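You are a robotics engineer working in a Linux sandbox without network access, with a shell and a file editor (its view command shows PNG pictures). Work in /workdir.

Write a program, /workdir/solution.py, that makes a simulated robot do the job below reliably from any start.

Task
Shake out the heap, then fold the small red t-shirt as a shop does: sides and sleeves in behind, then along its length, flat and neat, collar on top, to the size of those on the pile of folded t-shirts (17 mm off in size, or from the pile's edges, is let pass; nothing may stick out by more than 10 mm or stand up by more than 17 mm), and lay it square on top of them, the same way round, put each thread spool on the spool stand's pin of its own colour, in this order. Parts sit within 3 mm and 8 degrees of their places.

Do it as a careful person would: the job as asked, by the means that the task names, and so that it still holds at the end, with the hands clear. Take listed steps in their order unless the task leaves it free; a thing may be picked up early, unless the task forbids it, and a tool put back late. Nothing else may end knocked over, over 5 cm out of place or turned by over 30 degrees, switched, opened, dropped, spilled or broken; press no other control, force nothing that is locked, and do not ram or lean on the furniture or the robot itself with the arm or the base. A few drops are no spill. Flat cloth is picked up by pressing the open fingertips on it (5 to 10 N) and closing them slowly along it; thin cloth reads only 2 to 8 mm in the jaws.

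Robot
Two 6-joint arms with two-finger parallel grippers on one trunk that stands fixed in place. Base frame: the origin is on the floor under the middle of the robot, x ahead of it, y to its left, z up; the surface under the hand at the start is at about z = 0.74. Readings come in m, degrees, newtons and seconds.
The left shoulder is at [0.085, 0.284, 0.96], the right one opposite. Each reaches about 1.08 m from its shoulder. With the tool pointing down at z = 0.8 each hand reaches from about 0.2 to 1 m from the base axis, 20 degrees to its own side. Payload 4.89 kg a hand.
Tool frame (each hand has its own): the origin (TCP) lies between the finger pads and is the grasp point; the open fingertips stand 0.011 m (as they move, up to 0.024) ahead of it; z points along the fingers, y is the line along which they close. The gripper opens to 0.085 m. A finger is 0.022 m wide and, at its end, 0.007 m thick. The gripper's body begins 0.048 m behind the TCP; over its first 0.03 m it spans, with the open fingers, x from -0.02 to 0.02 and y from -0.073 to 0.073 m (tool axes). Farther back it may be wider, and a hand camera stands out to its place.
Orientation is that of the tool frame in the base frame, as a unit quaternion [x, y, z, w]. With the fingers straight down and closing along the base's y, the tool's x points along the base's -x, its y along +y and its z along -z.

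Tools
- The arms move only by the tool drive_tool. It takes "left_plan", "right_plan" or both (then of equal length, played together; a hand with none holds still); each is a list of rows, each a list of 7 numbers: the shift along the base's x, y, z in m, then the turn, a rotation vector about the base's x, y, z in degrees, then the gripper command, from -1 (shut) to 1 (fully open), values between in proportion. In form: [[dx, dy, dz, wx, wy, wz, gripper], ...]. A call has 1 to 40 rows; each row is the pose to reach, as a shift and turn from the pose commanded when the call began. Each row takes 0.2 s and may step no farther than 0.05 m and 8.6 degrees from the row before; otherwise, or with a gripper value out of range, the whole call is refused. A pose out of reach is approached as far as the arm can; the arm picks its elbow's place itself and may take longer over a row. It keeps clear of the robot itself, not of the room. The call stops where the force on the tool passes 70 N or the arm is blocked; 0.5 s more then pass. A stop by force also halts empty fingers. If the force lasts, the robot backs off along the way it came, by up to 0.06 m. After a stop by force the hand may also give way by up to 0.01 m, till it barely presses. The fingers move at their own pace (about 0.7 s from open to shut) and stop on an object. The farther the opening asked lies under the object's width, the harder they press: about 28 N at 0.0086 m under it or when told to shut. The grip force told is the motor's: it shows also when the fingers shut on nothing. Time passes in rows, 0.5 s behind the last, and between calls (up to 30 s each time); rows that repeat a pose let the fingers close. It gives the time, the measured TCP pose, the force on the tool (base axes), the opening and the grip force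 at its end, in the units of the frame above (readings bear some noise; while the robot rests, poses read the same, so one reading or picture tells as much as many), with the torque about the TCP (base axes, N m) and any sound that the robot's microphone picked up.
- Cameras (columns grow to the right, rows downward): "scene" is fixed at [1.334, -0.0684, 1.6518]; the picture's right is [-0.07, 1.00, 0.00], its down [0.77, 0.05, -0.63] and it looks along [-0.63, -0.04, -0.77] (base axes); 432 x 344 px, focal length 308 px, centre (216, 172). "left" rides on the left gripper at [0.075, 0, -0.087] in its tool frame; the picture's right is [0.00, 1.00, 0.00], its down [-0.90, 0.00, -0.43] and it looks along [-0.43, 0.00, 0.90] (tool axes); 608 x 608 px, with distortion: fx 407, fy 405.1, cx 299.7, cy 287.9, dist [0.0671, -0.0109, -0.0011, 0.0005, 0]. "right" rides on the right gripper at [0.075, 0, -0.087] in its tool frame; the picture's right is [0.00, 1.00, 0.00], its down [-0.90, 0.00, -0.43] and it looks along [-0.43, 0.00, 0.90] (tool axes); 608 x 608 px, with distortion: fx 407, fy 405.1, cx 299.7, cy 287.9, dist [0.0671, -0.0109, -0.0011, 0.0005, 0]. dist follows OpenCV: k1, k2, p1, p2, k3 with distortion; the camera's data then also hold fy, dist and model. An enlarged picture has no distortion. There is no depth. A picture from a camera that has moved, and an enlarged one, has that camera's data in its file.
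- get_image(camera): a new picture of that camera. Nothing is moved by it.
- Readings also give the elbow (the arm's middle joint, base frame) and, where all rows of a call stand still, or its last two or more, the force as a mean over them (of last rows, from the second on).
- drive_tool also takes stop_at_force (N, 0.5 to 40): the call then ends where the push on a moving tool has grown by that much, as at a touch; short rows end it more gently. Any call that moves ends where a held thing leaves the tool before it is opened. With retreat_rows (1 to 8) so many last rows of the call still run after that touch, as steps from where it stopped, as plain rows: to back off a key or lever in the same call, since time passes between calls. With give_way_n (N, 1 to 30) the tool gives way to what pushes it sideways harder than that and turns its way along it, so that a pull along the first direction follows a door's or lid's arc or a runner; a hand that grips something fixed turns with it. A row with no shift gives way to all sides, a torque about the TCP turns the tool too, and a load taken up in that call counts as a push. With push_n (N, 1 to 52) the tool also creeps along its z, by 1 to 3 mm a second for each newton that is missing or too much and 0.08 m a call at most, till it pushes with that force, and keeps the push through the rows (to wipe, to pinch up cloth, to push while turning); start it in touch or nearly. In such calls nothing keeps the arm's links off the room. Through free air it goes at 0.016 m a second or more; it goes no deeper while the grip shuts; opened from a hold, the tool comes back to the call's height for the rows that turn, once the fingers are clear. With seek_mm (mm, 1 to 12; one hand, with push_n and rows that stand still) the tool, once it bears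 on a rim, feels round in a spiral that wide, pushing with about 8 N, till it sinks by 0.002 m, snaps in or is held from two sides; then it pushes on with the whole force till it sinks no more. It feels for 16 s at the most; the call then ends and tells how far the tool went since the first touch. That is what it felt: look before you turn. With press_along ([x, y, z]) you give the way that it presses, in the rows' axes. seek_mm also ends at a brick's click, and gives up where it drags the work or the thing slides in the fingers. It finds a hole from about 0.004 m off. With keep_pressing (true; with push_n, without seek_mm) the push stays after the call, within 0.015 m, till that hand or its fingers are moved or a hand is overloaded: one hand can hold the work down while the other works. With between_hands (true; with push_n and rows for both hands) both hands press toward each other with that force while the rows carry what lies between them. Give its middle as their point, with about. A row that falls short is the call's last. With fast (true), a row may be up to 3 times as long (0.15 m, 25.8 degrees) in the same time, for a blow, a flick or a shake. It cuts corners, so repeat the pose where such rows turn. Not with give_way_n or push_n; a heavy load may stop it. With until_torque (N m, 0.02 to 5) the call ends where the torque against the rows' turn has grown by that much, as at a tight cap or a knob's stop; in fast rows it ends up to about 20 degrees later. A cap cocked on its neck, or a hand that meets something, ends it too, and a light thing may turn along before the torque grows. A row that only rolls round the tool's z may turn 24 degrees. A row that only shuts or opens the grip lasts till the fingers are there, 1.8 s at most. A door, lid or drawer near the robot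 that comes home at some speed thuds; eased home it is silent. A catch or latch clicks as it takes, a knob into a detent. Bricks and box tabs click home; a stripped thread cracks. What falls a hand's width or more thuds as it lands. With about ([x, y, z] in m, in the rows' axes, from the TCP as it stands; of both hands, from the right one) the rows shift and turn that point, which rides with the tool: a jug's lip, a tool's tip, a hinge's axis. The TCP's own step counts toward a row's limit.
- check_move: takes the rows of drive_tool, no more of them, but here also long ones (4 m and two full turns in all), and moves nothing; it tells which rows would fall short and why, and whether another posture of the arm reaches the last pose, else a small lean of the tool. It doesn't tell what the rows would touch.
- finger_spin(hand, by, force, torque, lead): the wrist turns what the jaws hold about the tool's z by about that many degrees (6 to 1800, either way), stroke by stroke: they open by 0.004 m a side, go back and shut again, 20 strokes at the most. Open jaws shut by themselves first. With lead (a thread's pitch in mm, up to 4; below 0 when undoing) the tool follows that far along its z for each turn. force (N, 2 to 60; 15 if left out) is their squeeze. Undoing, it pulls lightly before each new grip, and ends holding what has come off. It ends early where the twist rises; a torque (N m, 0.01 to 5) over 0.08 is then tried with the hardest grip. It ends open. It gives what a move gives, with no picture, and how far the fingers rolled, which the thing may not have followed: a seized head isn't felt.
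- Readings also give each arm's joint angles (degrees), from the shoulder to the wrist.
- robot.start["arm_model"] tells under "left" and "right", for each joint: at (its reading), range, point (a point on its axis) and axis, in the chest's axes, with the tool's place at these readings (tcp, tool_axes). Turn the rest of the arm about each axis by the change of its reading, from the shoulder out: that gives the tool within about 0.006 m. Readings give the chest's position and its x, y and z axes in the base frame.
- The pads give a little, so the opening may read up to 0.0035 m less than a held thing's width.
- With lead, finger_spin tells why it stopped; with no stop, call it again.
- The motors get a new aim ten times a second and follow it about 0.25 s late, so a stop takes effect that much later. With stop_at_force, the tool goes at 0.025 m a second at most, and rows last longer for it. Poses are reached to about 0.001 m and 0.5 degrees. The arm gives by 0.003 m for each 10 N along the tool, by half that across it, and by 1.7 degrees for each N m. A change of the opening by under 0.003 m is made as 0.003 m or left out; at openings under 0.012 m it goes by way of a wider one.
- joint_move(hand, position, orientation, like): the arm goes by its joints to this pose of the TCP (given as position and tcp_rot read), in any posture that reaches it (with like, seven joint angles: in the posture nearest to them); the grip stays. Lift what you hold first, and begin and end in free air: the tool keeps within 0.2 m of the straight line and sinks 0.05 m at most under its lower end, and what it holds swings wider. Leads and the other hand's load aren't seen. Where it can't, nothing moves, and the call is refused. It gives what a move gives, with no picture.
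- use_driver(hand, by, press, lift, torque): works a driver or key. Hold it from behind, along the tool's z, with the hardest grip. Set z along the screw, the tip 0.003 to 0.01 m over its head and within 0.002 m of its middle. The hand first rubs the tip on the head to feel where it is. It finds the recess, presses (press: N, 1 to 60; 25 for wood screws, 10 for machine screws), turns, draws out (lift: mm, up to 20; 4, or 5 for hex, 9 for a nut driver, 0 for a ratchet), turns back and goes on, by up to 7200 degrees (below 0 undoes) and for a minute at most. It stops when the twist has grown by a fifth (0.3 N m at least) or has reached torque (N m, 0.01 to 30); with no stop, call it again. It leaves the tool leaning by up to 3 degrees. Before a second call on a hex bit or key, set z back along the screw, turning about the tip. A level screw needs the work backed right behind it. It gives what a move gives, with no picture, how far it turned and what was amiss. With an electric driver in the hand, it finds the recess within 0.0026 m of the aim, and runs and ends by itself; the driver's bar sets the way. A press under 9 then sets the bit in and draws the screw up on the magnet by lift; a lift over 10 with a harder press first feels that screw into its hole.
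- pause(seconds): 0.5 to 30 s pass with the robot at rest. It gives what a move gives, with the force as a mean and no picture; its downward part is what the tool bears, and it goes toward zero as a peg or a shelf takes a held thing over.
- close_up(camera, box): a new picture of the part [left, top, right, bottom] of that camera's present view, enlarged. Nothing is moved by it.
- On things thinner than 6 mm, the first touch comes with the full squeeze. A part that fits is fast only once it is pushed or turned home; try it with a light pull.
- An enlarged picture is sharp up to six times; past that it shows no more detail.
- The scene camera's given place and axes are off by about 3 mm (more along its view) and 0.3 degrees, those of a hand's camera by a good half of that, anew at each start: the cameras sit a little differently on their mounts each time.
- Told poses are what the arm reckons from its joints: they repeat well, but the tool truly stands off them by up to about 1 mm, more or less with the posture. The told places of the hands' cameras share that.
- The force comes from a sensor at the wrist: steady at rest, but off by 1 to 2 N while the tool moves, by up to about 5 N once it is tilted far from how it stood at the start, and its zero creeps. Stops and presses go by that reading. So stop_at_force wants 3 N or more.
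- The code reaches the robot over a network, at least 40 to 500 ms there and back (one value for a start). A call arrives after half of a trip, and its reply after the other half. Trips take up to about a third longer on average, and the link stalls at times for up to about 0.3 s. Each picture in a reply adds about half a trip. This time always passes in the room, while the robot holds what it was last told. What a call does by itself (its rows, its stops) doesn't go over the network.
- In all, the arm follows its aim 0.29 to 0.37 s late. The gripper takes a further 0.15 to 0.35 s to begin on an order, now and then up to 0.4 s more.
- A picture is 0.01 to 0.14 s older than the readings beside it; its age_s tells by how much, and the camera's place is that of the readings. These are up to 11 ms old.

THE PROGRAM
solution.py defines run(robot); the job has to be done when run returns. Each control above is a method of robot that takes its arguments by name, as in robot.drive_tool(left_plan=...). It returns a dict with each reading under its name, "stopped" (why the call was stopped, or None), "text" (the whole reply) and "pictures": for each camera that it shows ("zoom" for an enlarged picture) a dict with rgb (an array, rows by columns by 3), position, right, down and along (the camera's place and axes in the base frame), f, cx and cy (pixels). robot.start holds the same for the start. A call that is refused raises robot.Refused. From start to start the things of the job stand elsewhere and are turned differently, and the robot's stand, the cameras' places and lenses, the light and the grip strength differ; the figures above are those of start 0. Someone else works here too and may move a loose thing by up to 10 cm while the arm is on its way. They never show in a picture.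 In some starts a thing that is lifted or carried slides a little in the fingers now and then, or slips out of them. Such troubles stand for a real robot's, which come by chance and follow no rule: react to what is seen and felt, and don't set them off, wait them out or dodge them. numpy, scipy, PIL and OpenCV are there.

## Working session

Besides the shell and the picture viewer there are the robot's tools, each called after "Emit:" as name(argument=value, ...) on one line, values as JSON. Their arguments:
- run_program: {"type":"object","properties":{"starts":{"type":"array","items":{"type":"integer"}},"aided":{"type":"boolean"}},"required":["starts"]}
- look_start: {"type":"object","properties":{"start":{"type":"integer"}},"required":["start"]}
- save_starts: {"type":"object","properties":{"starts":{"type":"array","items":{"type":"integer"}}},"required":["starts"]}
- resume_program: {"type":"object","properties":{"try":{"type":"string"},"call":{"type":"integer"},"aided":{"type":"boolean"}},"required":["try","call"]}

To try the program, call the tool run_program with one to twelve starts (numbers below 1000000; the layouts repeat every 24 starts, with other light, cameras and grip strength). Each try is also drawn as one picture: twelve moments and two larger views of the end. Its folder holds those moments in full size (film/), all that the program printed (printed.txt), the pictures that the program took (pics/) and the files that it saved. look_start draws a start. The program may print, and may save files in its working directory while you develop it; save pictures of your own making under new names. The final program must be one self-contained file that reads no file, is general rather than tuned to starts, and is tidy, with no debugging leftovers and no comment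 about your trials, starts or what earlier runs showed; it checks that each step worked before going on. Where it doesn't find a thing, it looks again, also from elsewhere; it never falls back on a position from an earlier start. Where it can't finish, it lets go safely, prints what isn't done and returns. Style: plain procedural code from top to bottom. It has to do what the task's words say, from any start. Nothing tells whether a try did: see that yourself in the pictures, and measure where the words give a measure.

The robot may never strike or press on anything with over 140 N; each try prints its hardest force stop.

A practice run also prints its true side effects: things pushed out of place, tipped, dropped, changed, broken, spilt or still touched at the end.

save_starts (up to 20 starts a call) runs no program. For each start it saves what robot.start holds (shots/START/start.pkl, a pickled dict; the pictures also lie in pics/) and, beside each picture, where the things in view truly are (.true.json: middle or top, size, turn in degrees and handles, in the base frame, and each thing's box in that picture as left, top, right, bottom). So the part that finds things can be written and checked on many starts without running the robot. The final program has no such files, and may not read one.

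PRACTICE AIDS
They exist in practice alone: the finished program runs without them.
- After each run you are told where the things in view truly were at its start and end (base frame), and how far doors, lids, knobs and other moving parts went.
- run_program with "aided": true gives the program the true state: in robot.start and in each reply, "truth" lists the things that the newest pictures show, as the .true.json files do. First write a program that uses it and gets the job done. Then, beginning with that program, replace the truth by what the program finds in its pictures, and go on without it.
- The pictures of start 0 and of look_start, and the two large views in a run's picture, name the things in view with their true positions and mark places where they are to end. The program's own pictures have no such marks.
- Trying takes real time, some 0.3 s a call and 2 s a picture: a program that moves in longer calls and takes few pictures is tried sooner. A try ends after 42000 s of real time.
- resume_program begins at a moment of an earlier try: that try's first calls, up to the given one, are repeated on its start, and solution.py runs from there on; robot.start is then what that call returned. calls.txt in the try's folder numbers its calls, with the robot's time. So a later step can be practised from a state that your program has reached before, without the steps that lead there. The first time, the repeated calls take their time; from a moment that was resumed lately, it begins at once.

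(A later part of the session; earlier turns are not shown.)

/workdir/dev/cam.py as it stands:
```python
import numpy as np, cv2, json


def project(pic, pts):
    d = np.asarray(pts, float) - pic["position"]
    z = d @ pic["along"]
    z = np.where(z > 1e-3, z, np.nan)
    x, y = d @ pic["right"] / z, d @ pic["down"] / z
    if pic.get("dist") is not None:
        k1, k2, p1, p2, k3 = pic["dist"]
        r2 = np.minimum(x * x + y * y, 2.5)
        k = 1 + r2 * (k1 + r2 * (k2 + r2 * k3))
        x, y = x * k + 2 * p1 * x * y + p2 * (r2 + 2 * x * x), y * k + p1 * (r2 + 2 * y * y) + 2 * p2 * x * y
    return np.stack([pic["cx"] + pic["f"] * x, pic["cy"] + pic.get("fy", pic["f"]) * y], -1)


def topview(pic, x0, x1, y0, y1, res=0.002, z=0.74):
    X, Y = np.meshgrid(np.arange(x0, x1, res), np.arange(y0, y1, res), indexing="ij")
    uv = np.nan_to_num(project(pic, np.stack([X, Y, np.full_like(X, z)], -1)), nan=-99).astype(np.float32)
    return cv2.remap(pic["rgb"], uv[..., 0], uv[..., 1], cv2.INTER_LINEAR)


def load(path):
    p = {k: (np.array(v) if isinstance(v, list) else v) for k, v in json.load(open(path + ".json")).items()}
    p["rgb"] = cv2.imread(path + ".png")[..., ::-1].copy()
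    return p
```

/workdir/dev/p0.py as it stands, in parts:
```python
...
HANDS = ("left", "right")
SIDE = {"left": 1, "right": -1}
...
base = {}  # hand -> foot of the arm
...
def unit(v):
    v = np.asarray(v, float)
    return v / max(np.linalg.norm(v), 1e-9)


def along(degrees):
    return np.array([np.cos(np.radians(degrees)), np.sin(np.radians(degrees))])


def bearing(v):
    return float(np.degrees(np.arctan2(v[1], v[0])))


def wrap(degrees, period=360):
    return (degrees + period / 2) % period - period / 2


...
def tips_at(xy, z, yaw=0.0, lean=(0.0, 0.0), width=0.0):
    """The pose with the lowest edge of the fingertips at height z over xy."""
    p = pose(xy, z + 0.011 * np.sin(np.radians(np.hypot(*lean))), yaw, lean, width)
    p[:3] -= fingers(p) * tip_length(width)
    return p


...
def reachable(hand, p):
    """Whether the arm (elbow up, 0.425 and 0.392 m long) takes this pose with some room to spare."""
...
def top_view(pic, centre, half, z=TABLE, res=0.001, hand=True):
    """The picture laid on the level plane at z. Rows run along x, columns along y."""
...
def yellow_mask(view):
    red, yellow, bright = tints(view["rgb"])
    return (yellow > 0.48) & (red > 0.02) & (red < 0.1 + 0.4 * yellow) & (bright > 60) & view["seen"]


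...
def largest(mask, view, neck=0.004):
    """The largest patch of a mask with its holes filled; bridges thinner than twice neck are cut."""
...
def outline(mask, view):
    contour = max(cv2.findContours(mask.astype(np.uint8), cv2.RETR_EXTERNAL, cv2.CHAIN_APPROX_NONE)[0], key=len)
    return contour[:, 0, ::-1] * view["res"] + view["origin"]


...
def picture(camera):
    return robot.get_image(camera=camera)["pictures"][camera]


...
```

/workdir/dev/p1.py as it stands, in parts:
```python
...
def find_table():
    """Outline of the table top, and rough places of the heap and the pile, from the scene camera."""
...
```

View /workdir/view/m1.png

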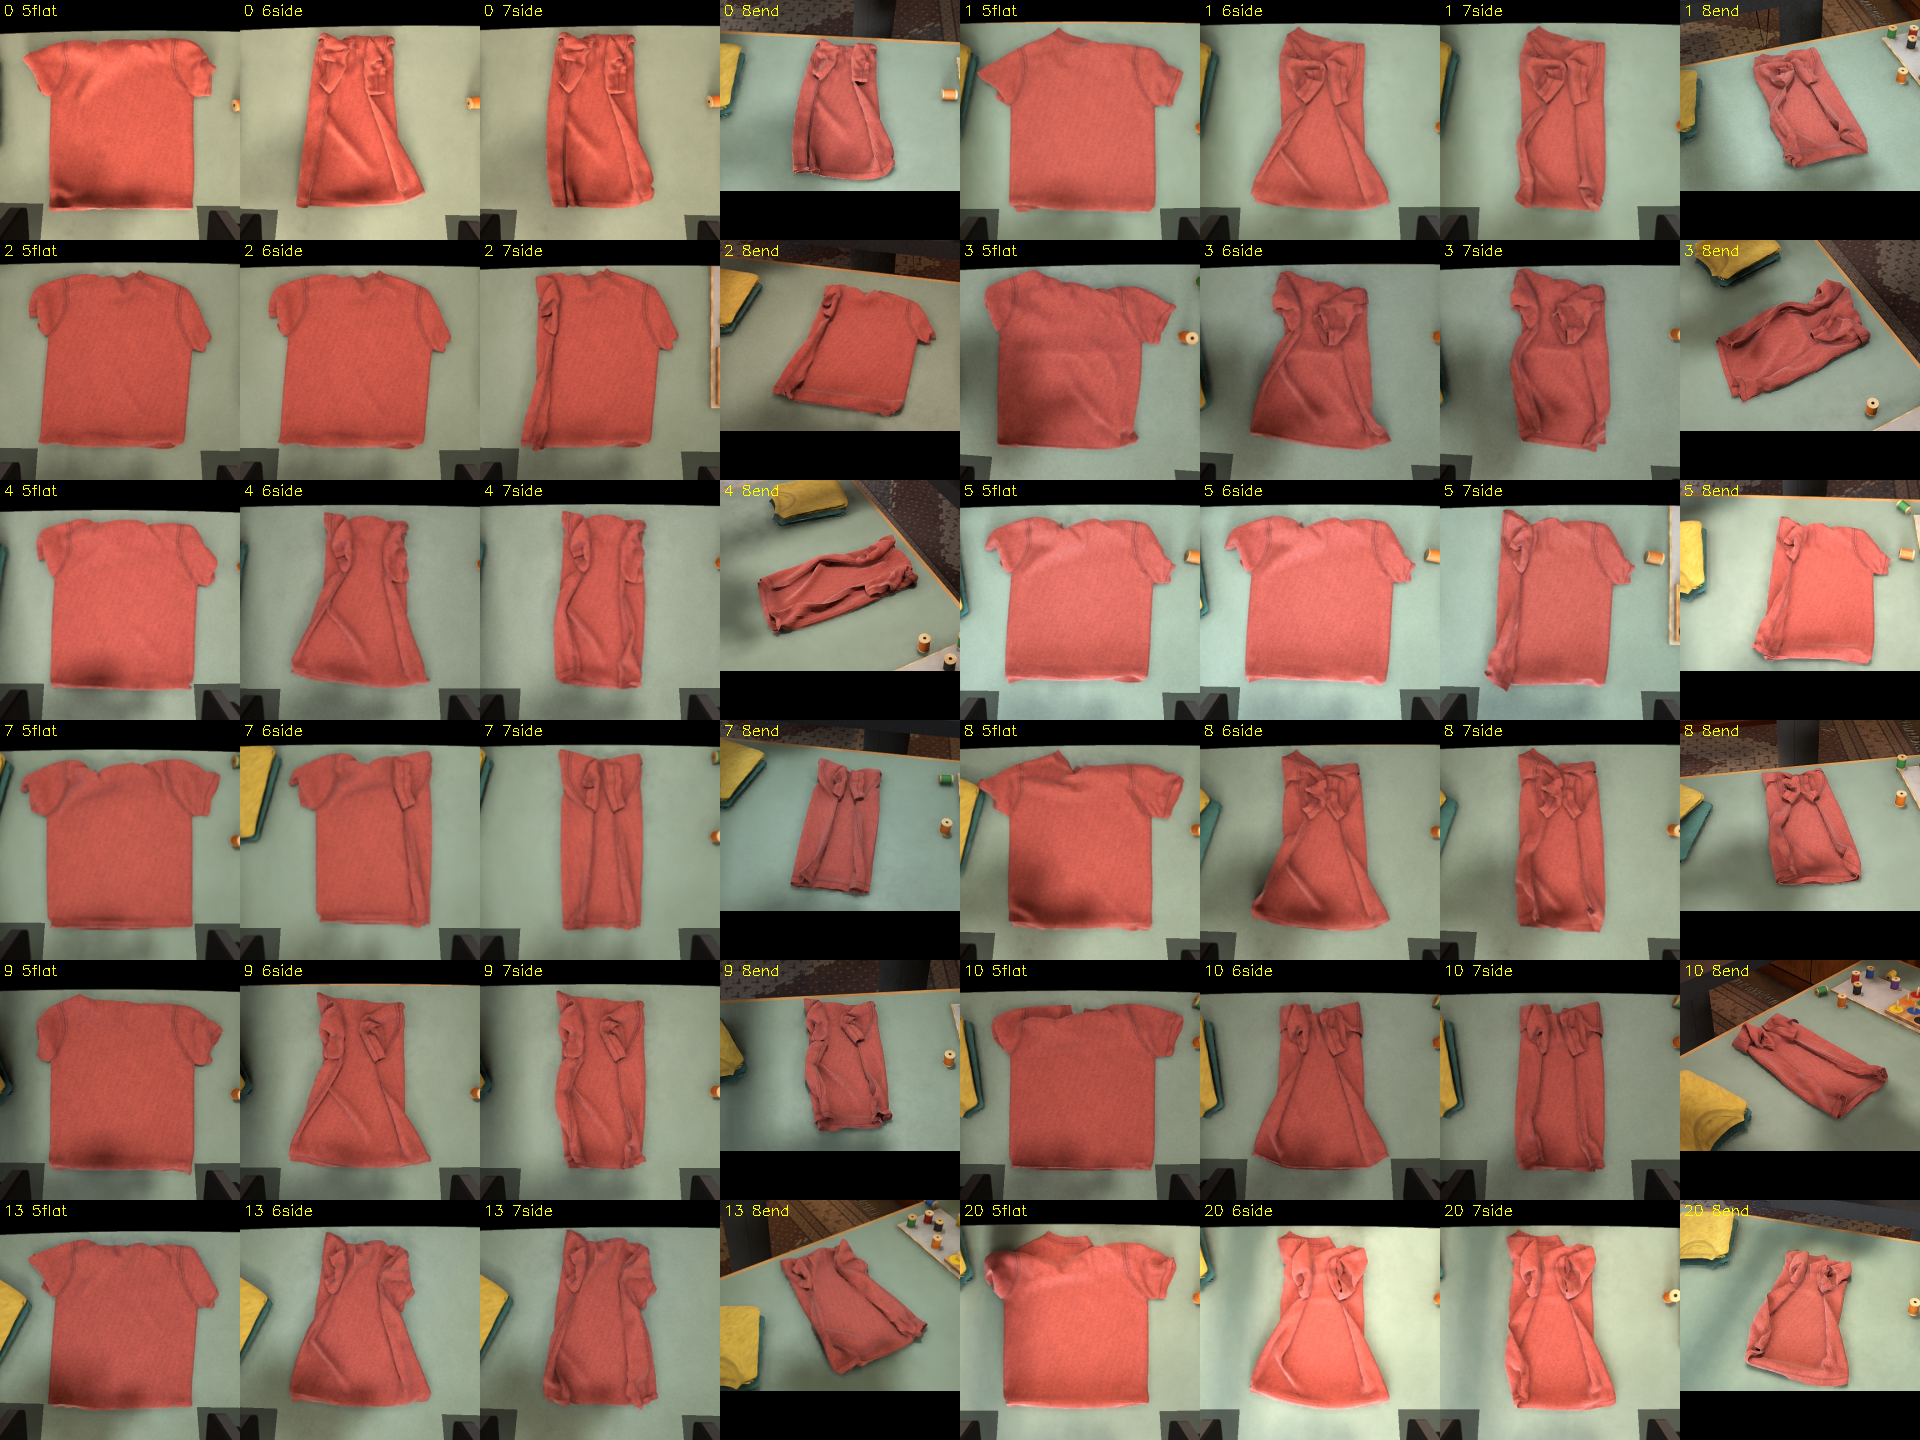

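View /workdir/view/m2.png

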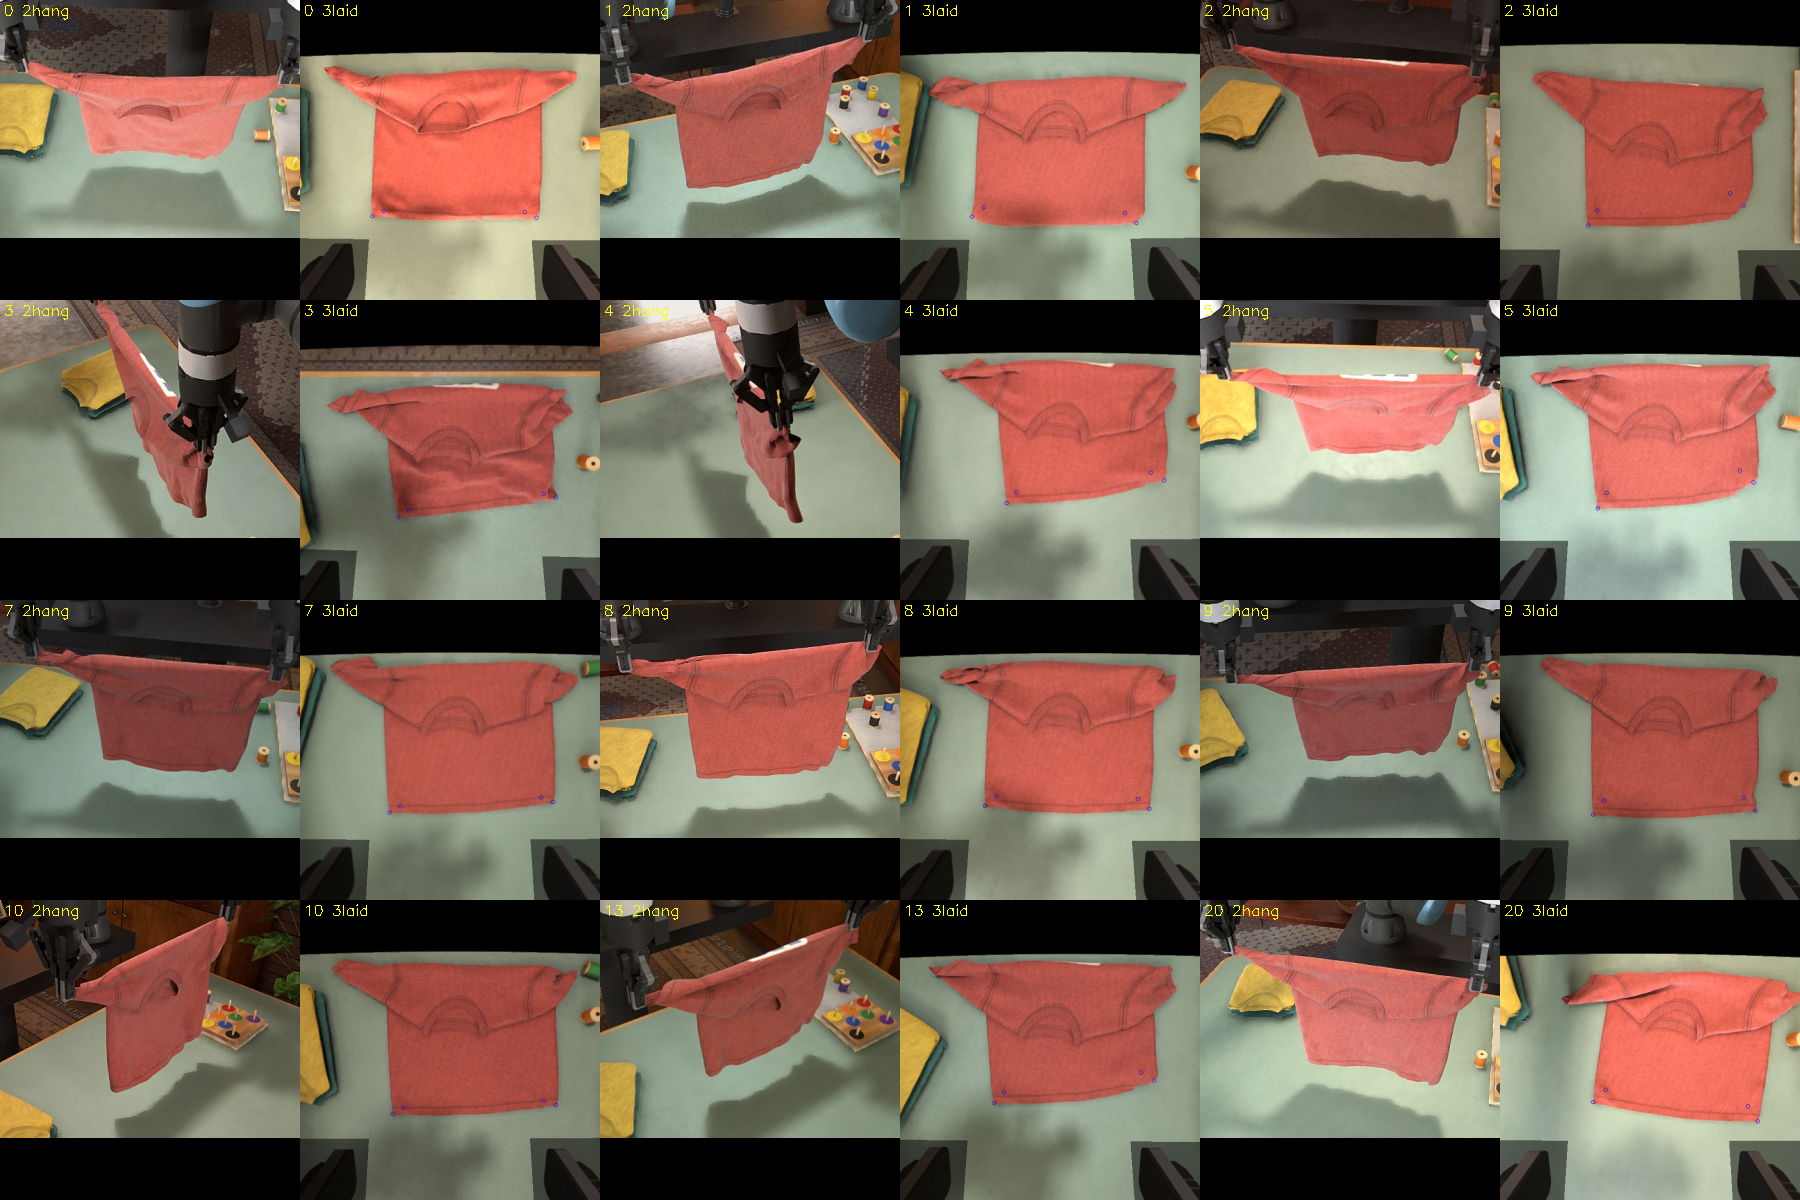

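```bash
cd /workdir; ls runs/006_start10 runs/006_start10/pics runs/006_start10/film; python3 dev/mont.py view/m.png 3 620 runs/006_start10/k_5flat.png runs/006_start10/k_7side.png runs/006_start10/k_8end.png runs/006_start10/k_left_35.png runs/006_start7/k_both*.png; cat dev/mont.py
```

```text
runs/006_start10:
calls.txt
film
film.png
k_0heap.png
k_1dragged.png
k_2hang.png
k_3laid.png
k_4hang.png
k_5flat.png
k_6side.png
k_7side.png
k_8end.png
k_left_34.png
k_left_46.png
k_right_37.png
k_right_49.png
pics
printed.txt
solution.py

runs/006_start10/film:
00_0s.png
01_6s.png
02_13s.png
03_26s.png
04_36s.png
05_51s.png
06_57s.png
07_71s.png
08_81s.png
09_94s.png
10_99s.png
11_107s.png

runs/006_start10/pics:
000_left.json
000_left.png
000_right.json
000_right.png
000_scene.json
000_scene.png
001_scene.json
001_scene.png
004_right.json
004_right.png
012_right.json
012_right.png
022_zoom.json
022_zoom.png
027_right.json
027_right.png
034_zoom.json
034_zoom.png
039_right.json
039_right.png
046_zoom.json
046_zoom.png
050_zoom.json
050_zoom.png
055_right.json
055_right.png
062_zoom.json
062_zoom.png
065_zoom.json
065_zoom.png
071_right.json
071_right.png
072_zoom.json
072_zoom.png
import sys,cv2,numpy as np
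out=sys.argv[1]; cols=int(sys.argv[2]); size=int(sys.argv[3]); fs=sys.argv[4:]
ims=[]
for f in fs:
    im=cv2.imread(f); h,w=im.shape[:2]; s=size/max(h,w)
    im=cv2.resize(im,(int(w*s),int(h*s)),interpolation=cv2.INTER_AREA if s<1 else cv2.INTER_CUBIC)
    c=np.zeros((size,size,3),np.uint8); c[:im.shape[0],:im.shape[1]]=im
    cv2.putText(c,f.replace('runs/','').replace('pics/','').replace('.png','').replace('start','s'),(3,14),0,0.45,(0,255,255),1)
    ims.append((c,im.shape[0]))
while len(ims)%cols: ims.append((np.zeros((size,size,3),np.uint8),1))
rows=[]
for i in range(0,len(ims),cols):
    hh=max(x[1] for x in ims[i:i+cols]); rows.append(np.hstack([x[0][:hh] for x in ims[i:i+cols]]))
cv2.imwrite(out,np.vstack(rows))[ WARN:0@0.044] global loadsave.cpp:275 findDecoder imread_('runs/006_start10/k_left_35.png'): can't open/read file: check file path/integrity
Traceback (most recent call last):
  File "/workdir/dev/mont.py", line 5, in <module>
    im=cv2.imread(f); h,w=im.shape[:2]; s=size/max(h,w)
                          ^^^^^^^^
AttributeError: 'NoneType' object has no attribute 'shape'
```

View /workdir/view/m.png

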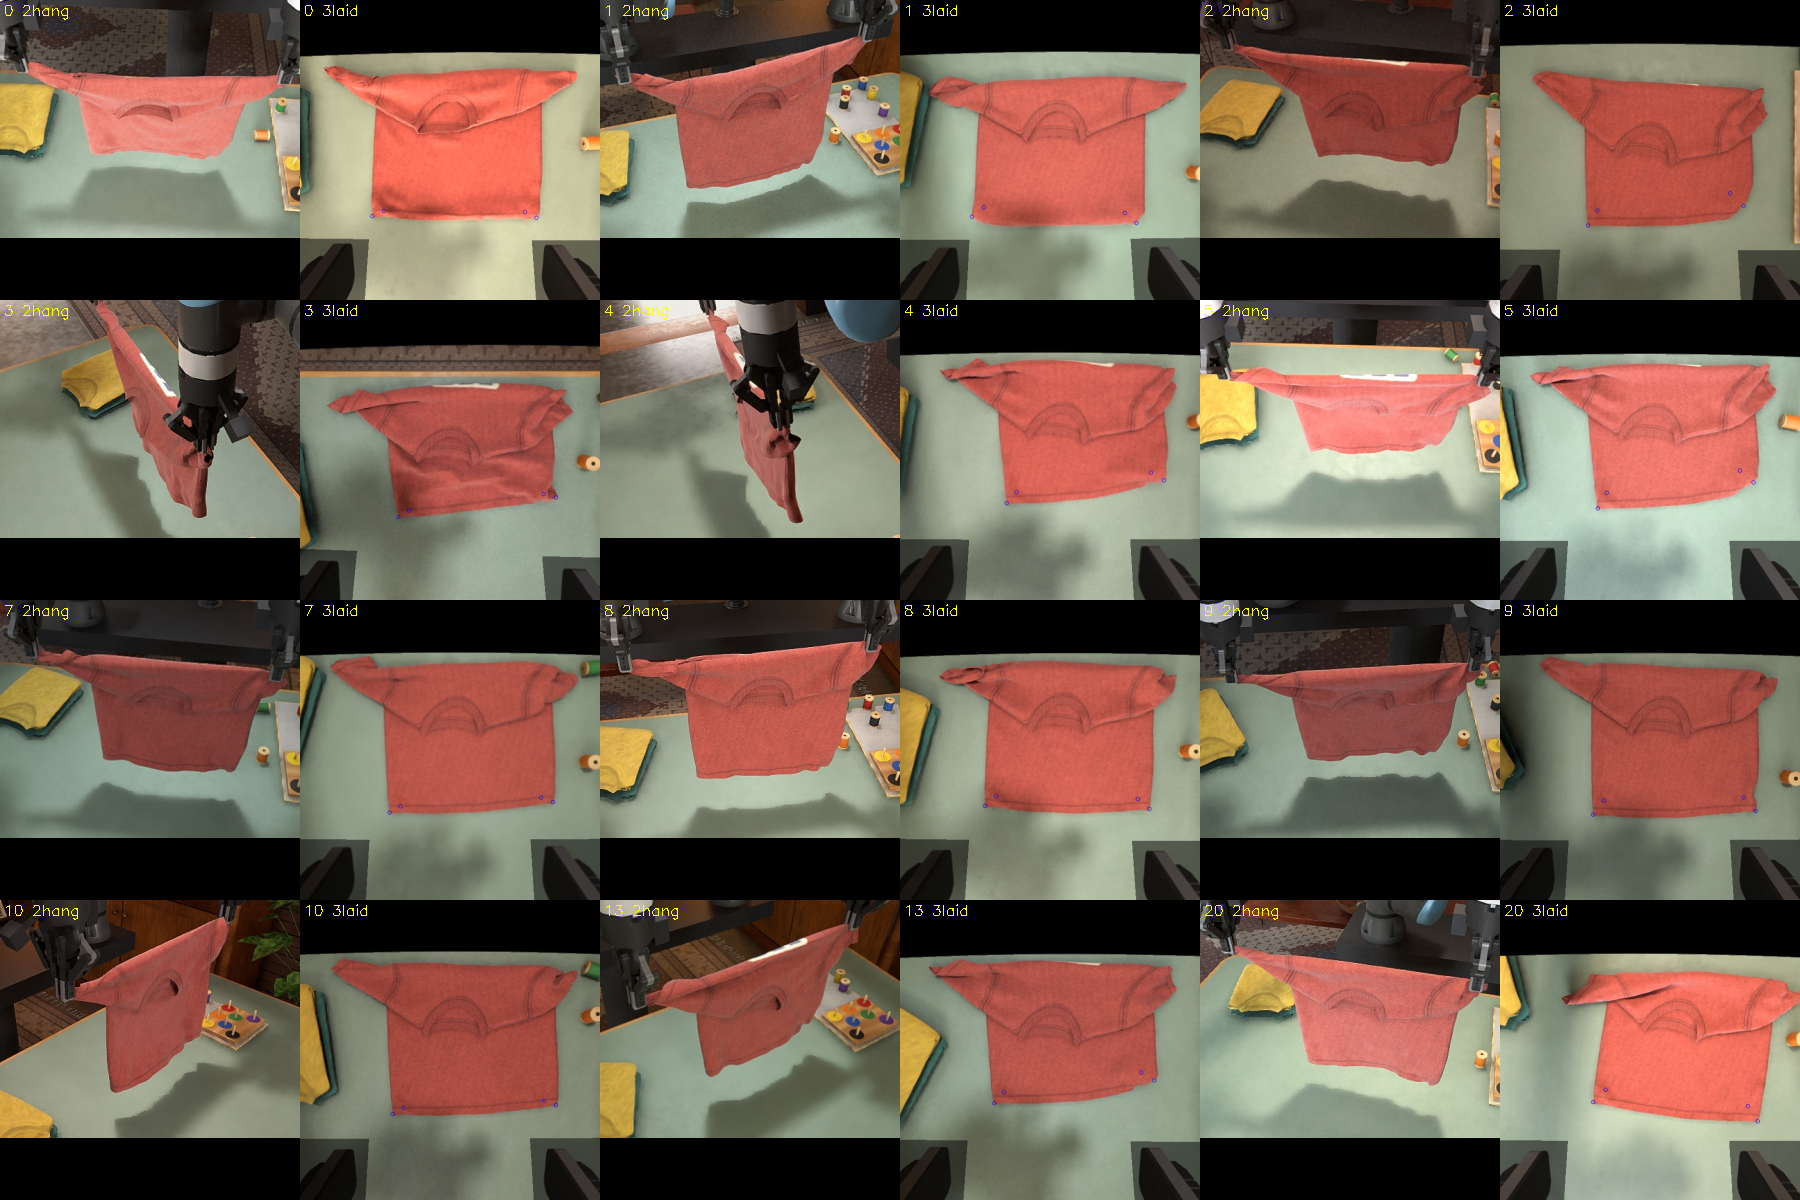

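```bash
cd /workdir; python3 dev/mont.py view/m.png 3 560 runs/006_start10/k_5flat.png runs/006_start10/k_7side.png runs/006_start10/k_8end.png runs/006_start10/k_left_34.png runs/006_start7/k_both*.png
```

```text
(no output)
```

View /workdir/view/m.png

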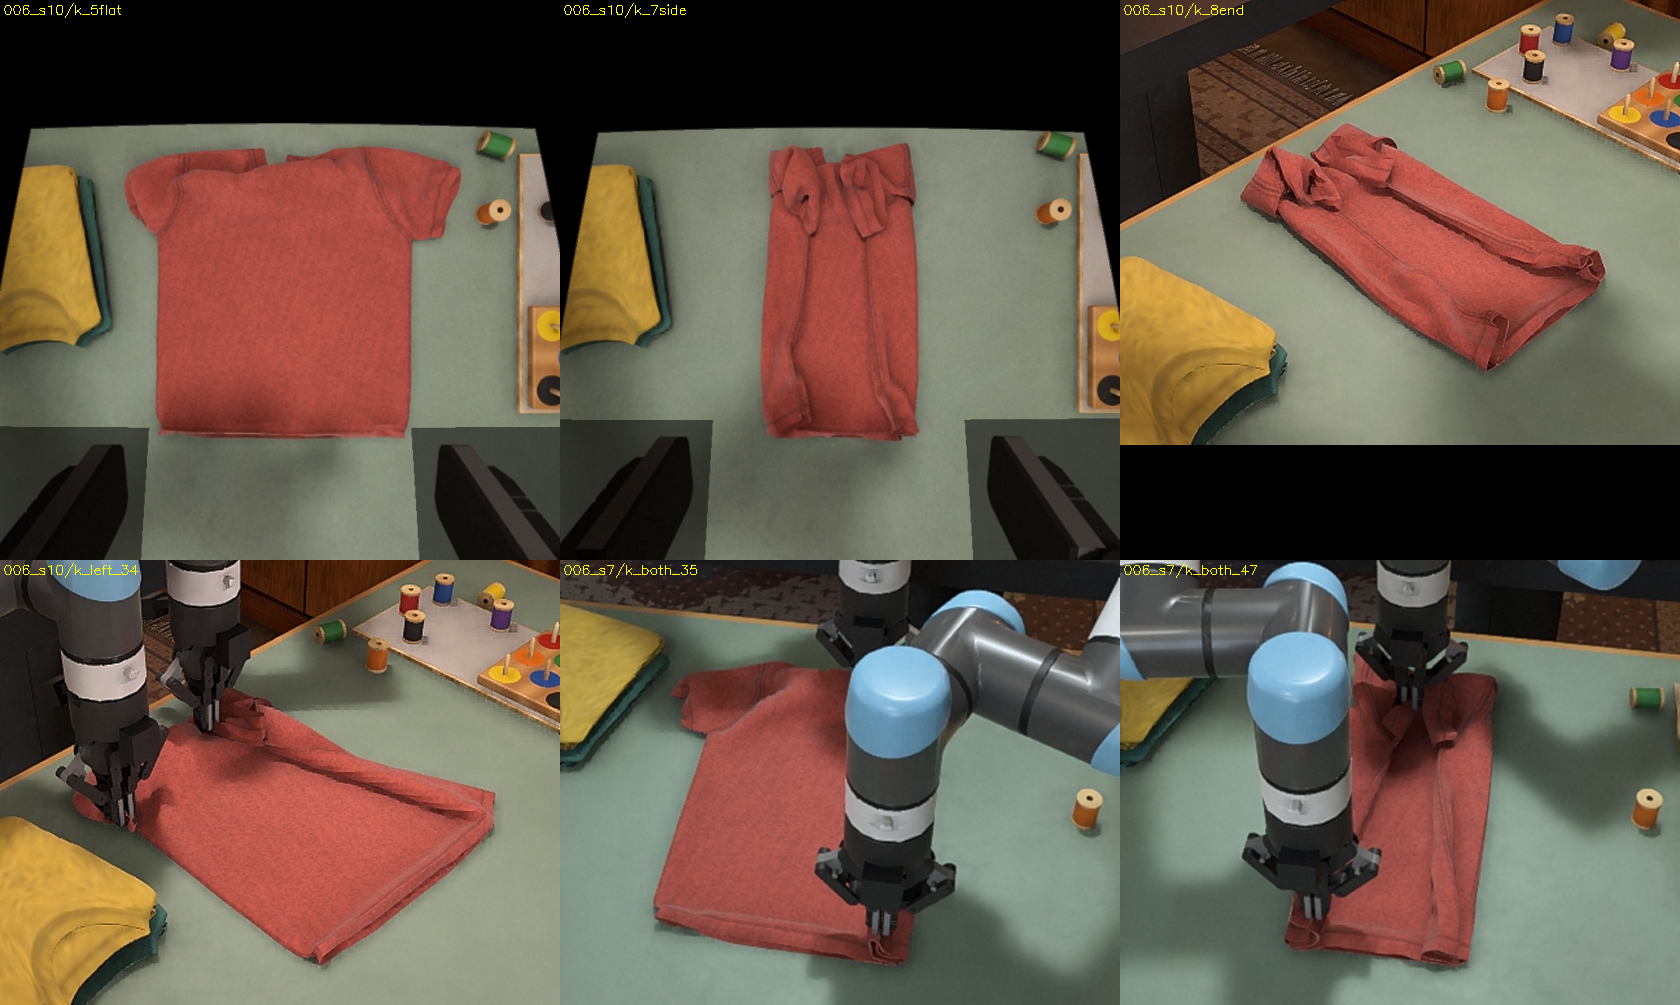

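```bash
cd /workdir; cat > dev/t4.py <<'E'
import json,numpy as np
g={}; exec(open('dev/p0.py').read(),g); globals().update(g)
for h in HANDS: g['base'][h]=np.array([0.06,0.42*SIDE[h],0.96])
def minlean(hand,xy,z):
    out=unit(np.array(xy)-g['base'][hand][:2])
    for l in range(0,91,2):
        if reachable(hand,tips_at(xy,z,bearing(out),l*out)): return l
    return 99
for n in range(24):
    T=json.load(open(f'shots/{n}/pics/000_scene.true.json'))['things']
    if n==0: print([ (t['name'],list(t.keys())) for t in T if 'pile' in t['name'] or 'folded' in t['name']])
    p=[t for t in T if 'folded' in t['name'] or 'pile' in t['name']]
    p=max(p,key=lambda t:t['centre'][2]); b=[t for t in T if 'board' in t['name']][0]['centre']
    if n==0: print(p)
    c=np.array(p['centre'][:2]); a=wrap(p.get('turn_deg',p.get('yaw_deg',p.get('turn',0)))+45,90)-45
    u=along(a); v=along(a+90)
    f=c-0.105*u+0.07*v
    print(n,'near %.2f'%(b[0]-.225),'yc %.2f'%(b[1]-.355),'pile',c.round(2),round(a),[minlean('left',f+s*u,0.80+h) for s,h in[(0,0),(.06,.04),(.12,.1),(.17,.16),(.22,.22),(.21,0)]])
E
python3 dev/t4.py
```

```text
[]Traceback (most recent call last):
  File "/workdir/dev/t4.py", line 13, in <module>
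    p=max(p,key=lambda t:t['centre'][2]); b=[t for t in T if 'board' in t['name']][0]['centre']
ValueError: max() iterable argument is empty
```

```bash
cd /workdir; python3 - <<'E'
import json
T=json.load(open('shots/0/pics/000_scene.true.json'))['things']
for t in T: print(json.dumps(t)[:420])
E
```

```text
{"name": "small red t-shirt", "centre": [0.994, -0.391, 0.772], "corners": [[0.913, -0.312, 0.744], [1.004, -0.518, 0.748], [1.075, -0.463, 0.742], [0.956, -0.275, 0.743]], "top_z": 0.851, "own_corners": [[0.917, -0.371, 0.741], [0.988, -0.386, 0.741], [1.011, -0.5, 0.741], [0.964, -0.301, 0.741]], "lies_open": 0.21, "neck": [1.067, -0.438, 0.745], "box": [74, 242, 158, 302]}
{"name": "red thread spool", "centre": [0.55, 0.305, 0.767], "size": [0.026, 0.024, 0.036], "yaw": 8.0, "tilt": 0, "foot_top_z": [0.749, 0.785], "box": [324, 161, 334, 173]}
{"name": "orange thread spool", "centre": [0.67, 0.172, 0.752], "size": [0.026, 0.024, 0.036], "yaw": 2.0, "tilt": 90, "foot_top_z": [0.736, 0.768], "box": [290, 189, 301, 197]}
{"name": "yellow thread spool", "centre": [0.623, 0.346, 0.767], "size": [0.026, 0.024, 0.036], "yaw": 90.0, "tilt": 0, "foot_top_z": [0.749, 0.785], "box": [338, 177, 349, 189]}
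{"name": "green thread spool", "centre": [0.582, 0.228, 0.767], "size": [0.026, 0.024, 0.036], "yaw": 85.0, "tilt": 0, "foot_top_z": [0.749, 0.785], "box": [305, 167, 314, 178]}
{"name": "blue thread spool", "centre": [0.568, 0.346, 0.767], "size": [0.026, 0.024, 0.036], "yaw": 90.0, "tilt": 0, "foot_top_z": [0.749, 0.785], "box": [336, 166, 346, 177]}
{"name": "purple thread spool", "centre": [0.677, 0.346, 0.767], "size": [0.026, 0.024, 0.036], "yaw": 90.0, "tilt": 0, "foot_top_z": [0.749, 0.785], "box": [341, 189, 352, 201]}
{"name": "black thread spool", "centre": [0.623, 0.29, 0.767], "size": [0.026, 0.024, 0.036], "yaw": 90.0, "tilt": 0, "foot_top_z": [0.749, 0.785], "box": [323, 176, 333, 188]}
{"name": "grey sewing board", "centre": [0.705, 0.29, 0.744], "size": [0.17, 0.33, 0.009], "yaw": -90.0, "tilt": 0, "foot_top_z": [0.74, 0.749], "box": [301, 167, 366, 250]}
{"name": "spool stand", "centre": [0.797, 0.29, 0.77], "size": [0.154, 0.128, 0.042], "yaw": -90.0, "tilt": 0, "foot_top_z": [0.749, 0.791], "box": [310, 207, 364, 246]}
```

```bash
cd /workdir; python3 - <<'E'
import json
D=json.load(open('shots/0/pics/000_scene.true.json'))
for k,v in D.items():
    if k!='things': print(k,json.dumps(v)[:700])
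E
cat dev/t2.py dev/t3.py; tail -c 1500 runs/006_start0/printed.txt; cat start0/pics/000_scene.json | head -c 600
```

```text
time_s 0.0
import sys; sys.path.insert(0,'dev')
from cam import *
import pickle
def lr(p): 
    p=p.astype(float)+6; return np.stack([np.log(p[...,0]/p[...,1]),np.log(p[...,1]/p[...,2]),p.max(-1)],-1)
for s in range(24):
    d=pickle.load(open(f'shots/{s}/start.pkl','rb'))
    t=json.load(open(f'shots/{s}/pics/000_scene.true.json'))['things']
    b=[x for x in t if 'board' in x['name']][0]['centre']; near=b[0]-0.225; yc=b[1]-0.355
    c=[x for x in t if 'red t-' in x['name']][0]['centre']
    out=f'{s:2d}'
    for cam in ('scene','right'):
        p=d['pictures'][cam]
        for nm,im in (('tab',topview(p,near+.05,near+.35,yc-.18,yc+.18,0.004)),('red',topview(p,c[0]-.04,c[0]+.04,c[1]-.06,c[1]+.0,0.003,0.78)),('yel',topview(p,near+.14,near+.22,yc-.42,yc-.36,0.003,0.78))):
            v=lr(im[im.max(-1)>45])
            if len(v)>50 and (cam=='scene' or nm=='tab'):
                q=np.percentile(v,[3,97],axis=0); out+=f' | {nm} {q[0,0]:.2f}..{q[1,0]:.2f} {q[0,1]:.2f}..{q[1,1]:.2f} {q[0,2]:.0f}..{q[1,2]:.0f}'
    print(out)
import sys,pickle,json
exec(open('dev/p0.py').read()+open('dev/p1.py').read())
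for s in range(24):
    d=pickle.load(open(f'shots/{s}/start.pkl','rb'))
    t=json.load(open(f'shots/{s}/pics/000_scene.true.json'))['things']
    b=[x for x in t if 'board' in x['name']][0]['centre']; near=b[0]-0.225; yc=b[1]-0.355
    c=[x for x in t if 'red t-' in x['name']][0]
    picture=lambda cam: d['pictures'][cam]
    r=find_table()
    for h in HANDS: base[h]=np.array([0.06,0.42*SIDE[h],0.96])
    f=[x['centre'][:2] for x in t if 'folded' in x['name']]
    p=reaching('right',np.array(c['own_corners'][3][:2]),0.741,[0],0.035)
    print(s,np.round(r['low']-[near,yc],3),np.round(r['high']-[near,yc],3),np.round(r['heap']-c['centre'][:2],3),np.round(r['pile']-f[0],3) if f else None, np.round(viewing('right',r['heap'],0.36),2), None if p is None else np.round(p[3:6]))
]
#49 drive_tool t=109.0 real=27 rows=6 l[0.858, 0.007, 0.7824] w=0.0021 F=[-0.8, -0.3, -0.2] 
#50 close_up t=None real=3 {'camera': 'scene', 'box': [135, 127, 303, 261]}
#51 drive_tool t=113.0 real=43 rows=7 l[0.8576, 0.1562, 0.8809] w=0.0239 F=[0.4, -0.5, -0.1] 
#52 drive_tool t=115.1 real=27 rows=6 r[0.8843, -0.1518, 0.7811] w=0.0021 F=[-1.4, 0.2, 0.1] 
#53 close_up t=None real=4 {'camera': 'scene', 'box': [135, 127, 303, 261]}
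#54 drive_tool t=118.0 real=21 rows=7 r[0.8845, -0.302, 0.8813] w=0.0239 F=[-0.6, -1.1, 0.2] 
#55 drive_tool t=121.9 real=3 rows=11 l[0.4504, 0.3195, 1.0504] w=0.0853 F=[-0.1, -0.2, -0.4] 
#56 drive_tool t=125.3 real=2 rows=8 r[0.7291, -0.1137, 1.142] w=0.0853 F=[-0.7, -0.1, -0.2] 
#57 get_image t=None real=1 {'camera': 'right'}
   TRUTH own [[0.87, 0.033, 0.748], [0.899, -0.161, 0.766], [0.568, -0.16, 0.767], [0.595, -0.046, 0.751]] neck [0.539, -0.117, 0.742] open 0.52 top 0.782 corners [[0.522, -0.02, 0.755], [0.522, -0.177, 0.758], [0.902, -0.193, 0.743], [0.891, 0.018, 0.753]]
#58 drive_tool t=127.0 real=1 rows=2 r[0.7062, -0.1185, 1.1961] w=0.0853 F=[-0.6, -0.3, 0.5] 
#59 get_image t=None real=1 {'camera': 'right'}
   TRUTH own [[0.87, 0.033, 0.748], [0.899, -0.161, 0.766], [0.568, -0.16, 0.767], [0.595, -0.046, 0.751]] neck [0.539, -0.117, 0.742] open 0.52 top 0.782 corners [[0.522, -0.02, 0.755], [0.522, -0.177, 0.758], [0.902, -0.193, 0.743], [0.891, 0.018, 0.753]]
#60 close_up t=None real=1 {'camera': 'scene', 'box': [135, 127, 303, 261]}
{"position": [1.334, -0.0684, 1.6518], "right": [-0.0678, 0.9977, 0.0], "down": [0.7723, 0.0525, -0.6331], "along": [-0.6317, -0.0429, -0.774], "f": 307.6, "cx": 216.0, "cy": 172.0, "age_s": 0.022}
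```

```bash
cd /workdir; python3 - <<'E'
import json,glob
for n in range(24):
    s=set()
    for f in glob.glob(f'shots/{n}/pics/*.true.json'):
        for t in json.load(open(f))['things']:
            if 'spool' not in t['name'] and 'board' not in t['name'] and 'small red' not in t['name']: s.add((t['name'],tuple(t['centre']),t.get('yaw'),tuple(t.get('size',()))))
    print(n,sorted(s))
E
```

```text
0 []
1 [('folded t-shirt', (0.537, -0.536, 0.771), -103.0, (0.189, 0.229, 0.021)), ('folded t-shirt', (0.547, -0.537, 0.75), -105.0, (0.189, 0.229, 0.021))]
2 []
3 [('folded t-shirt', (0.771, -0.403, 0.771), -81.0, (0.189, 0.229, 0.021)), ('folded t-shirt', (0.782, -0.391, 0.75), -83.0, (0.189, 0.229, 0.021))]
4 [('folded t-shirt', (0.559, -0.503, 0.771), -100.0, (0.189, 0.229, 0.021)), ('folded t-shirt', (0.569, -0.506, 0.75), -102.0, (0.189, 0.229, 0.021))]
5 [('folded t-shirt', (0.52, -0.34, 0.771), -81.0, (0.189, 0.229, 0.021)), ('folded t-shirt', (0.531, -0.329, 0.75), -84.0, (0.189, 0.229, 0.021))]
6 []
7 []
8 [('folded t-shirt', (0.666, -0.422, 0.771), -107.0, (0.189, 0.229, 0.021)), ('folded t-shirt', (0.675, -0.421, 0.75), -109.0, (0.189, 0.229, 0.021))]
9 []
10 [('folded t-shirt', (0.577, -0.367, 0.771), -82.0, (0.189, 0.229, 0.021)), ('folded t-shirt', (0.589, -0.357, 0.75), -85.0, (0.189, 0.229, 0.021))]
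11 [('folded t-shirt', (0.65, -0.409, 0.771), -92.0, (0.189, 0.229, 0.021)), ('folded t-shirt', (0.66, -0.408, 0.75), -95.0, (0.189, 0.229, 0.021))]
12 [('folded t-shirt', (0.627, -0.501, 0.771), -96.0, (0.189, 0.229, 0.021)), ('folded t-shirt', (0.637, -0.504, 0.75), -98.0, (0.189, 0.229, 0.021))]
13 [('folded t-shirt', (0.655, -0.317, 0.771), -119.0, (0.189, 0.229, 0.021)), ('folded t-shirt', (0.663, -0.314, 0.75), -122.0, (0.189, 0.229, 0.021))]
14 []
15 [('folded t-shirt', (0.689, -0.467, 0.771), -113.0, (0.189, 0.229, 0.021))]
16 [('folded t-shirt', (0.646, -0.43, 0.771), -106.0, (0.189, 0.229, 0.021)), ('folded t-shirt', (0.656, -0.429, 0.75), -108.0, (0.189, 0.229, 0.021))]
17 [('folded t-shirt', (0.486, -0.348, 0.771), -89.0, (0.189, 0.229, 0.021))]
18 []
19 [('folded t-shirt', (0.615, -0.47, 0.771), -90.0, (0.189, 0.229, 0.021)), ('folded t-shirt', (0.625, -0.467, 0.75), -93.0, (0.189, 0.229, 0.021))]
20 [('folded t-shirt', (0.39, -0.686, 0.771), -76.0, (0.189, 0.229, 0.021)), ('folded t-shirt', (0.4, -0.673, 0.75), -79.0, (0.189, 0.229, 0.021))]
21 [('folded t-shirt', (0.602, -0.411, 0.771), -77.0, (0.189, 0.229, 0.021)), ('folded t-shirt', (0.612, -0.399, 0.75), -79.0, (0.189, 0.229, 0.021))]
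22 [('folded t-shirt', (0.585, -0.403, 0.771), -85.0, (0.189, 0.229, 0.021)), ('folded t-shirt', (0.597, -0.395, 0.75), -87.0, (0.189, 0.229, 0.021))]
23 [('folded t-shirt', (0.51, -0.337, 0.771), -107.0, (0.189, 0.229, 0.021))]
```

```bash
cd /workdir; cat > dev/t4.py <<'E'
import json,pickle,numpy as np
exec(open('dev/p0.py').read()+open('dev/p1.py').read())
for h in HANDS: base[h]=np.array([0.06,0.42*SIDE[h],0.96])
def minlean(hand,xy,z):
    out=unit(np.array(xy)-base[hand][:2])
    for l in range(0,91,2):
        if reachable(hand,tips_at(xy,z,bearing(out),l*out)): return l
    return 99
P={}
for n in range(24):
    T=json.load(open(f'shots/{n}/pics/000_scene.true.json'))['things']
    d=pickle.load(open(f'shots/{n}/start.pkl','rb')); picture=lambda c:d['pictures'][c]
    r=find_table(); v=top_view(picture('scene'),r['pile'],0.25,0.78,0.002,False)
    m=largest(yellow_mask(v),v,0.02); (c,sz,a)=cv2.minAreaRect(outline(m,v).astype(np.float32))
    c=np.array(c); a=wrap(a,90)
    b=[t for t in T if 'board' in t['name']][0]['centre']
    p=[t for t in T if 'folded' in t['name'] and t['centre'][2]>0.76]
    if p: c=np.array(p[0]['centre'][:2]); a=p[0]['yaw']+90
    u=along(a); w=along(a+90)
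    f=c-0.105*u+0.07*w
    P[n]=[*map(float,c.round(3)),round(float(a))]
    print(n,'near %.2f'%(b[0]-.225),'yc %.2f'%(b[1]-.355),'pile',c.round(2),round(a),'T' if p else '~',[minlean('left',f+s*u,0.80+h) for s,h in[(0,0),(.06,.04),(.12,.1),(.17,.16),(.22,.22),(.21,0)]], minlean('left',c-0.105*u,0.8))
json.dump(P,open('dev/piles.json','w'))
E
python3 dev/t4.py
```

```text
0 near 0.48 yc -0.07 pile [ 0.68 -0.45] 0 ~ [12, 20, 32, 44, 64, 54] 26
1 near 0.38 yc -0.16 pile [ 0.54 -0.54] -13 T [10, 20, 32, 46, 99, 99] 24
2 near 0.28 yc 0.04 pile [ 0.49 -0.36] -3 ~ [0, 0, 0, 2, 12, 0] 0
3 near 0.53 yc -0.01 pile [ 0.77 -0.4 ] 9 T [16, 24, 36, 48, 99, 99] 34
4 near 0.38 yc -0.11 pile [ 0.56 -0.5 ] -10 T [6, 16, 28, 40, 56, 46] 20
5 near 0.28 yc 0.04 pile [ 0.52 -0.34] 9 T [0, 0, 0, 0, 8, 0] 0
6 near 0.43 yc -0.11 pile [ 0.64 -0.46] -7 ~ [8, 18, 30, 42, 62, 50] 20
7 near 0.28 yc -0.07 pile [ 0.45 -0.45] -16 ~ [0, 0, 6, 18, 30, 16] 0
8 near 0.48 yc -0.07 pile [ 0.67 -0.42] -17 T [2, 14, 28, 44, 99, 99] 12
9 near 0.33 yc -0.21 pile [ 0.53 -0.6 ] 25 ~ [42, 40, 42, 46, 50, 42] 99
10 near 0.38 yc -0.01 pile [ 0.58 -0.37] 8 T [0, 0, 2, 10, 20, 8] 0
11 near 0.48 yc -0.01 pile [ 0.65 -0.41] -2 T [0, 8, 20, 30, 44, 32] 12
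12 near 0.43 yc -0.11 pile [ 0.63 -0.5 ] -6 T [14, 24, 36, 50, 99, 99] 28
13 near 0.43 yc 0.04 pile [ 0.66 -0.32] -29 T [0, 0, 12, 26, 42, 30] 0
14 near 0.38 yc -0.07 pile [ 0.55 -0.47] 10 ~ [4, 8, 16, 22, 32, 20] 20
15 near 0.48 yc -0.07 pile [ 0.69 -0.47] -23 T [14, 28, 46, 99, 99, 99] 22
16 near 0.48 yc -0.07 pile [ 0.65 -0.43] -16 T [2, 12, 26, 40, 62, 50] 12
17 near 0.28 yc 0.04 pile [ 0.49 -0.35] 1 T [0, 0, 0, 0, 8, 0] 0
18 near 0.43 yc -0.11 pile [ 0.63 -0.49] 8 ~ [14, 20, 30, 38, 50, 40] 32
19 near 0.43 yc -0.11 pile [ 0.62 -0.47] 0 T [8, 16, 26, 36, 50, 38] 22
20 near 0.23 yc -0.32 pile [ 0.39 -0.69] 14 T [60, 54, 56, 62, 99, 99] 99
21 near 0.43 yc -0.01 pile [ 0.6  -0.41] 13 T [0, 4, 10, 18, 28, 16] 14
22 near 0.43 yc -0.01 pile [ 0.58 -0.4 ] 5 T [0, 0, 8, 18, 28, 16] 8
23 near 0.28 yc 0.04 pile [ 0.51 -0.34] -17 T [0, 0, 0, 6, 18, 4] 0
```

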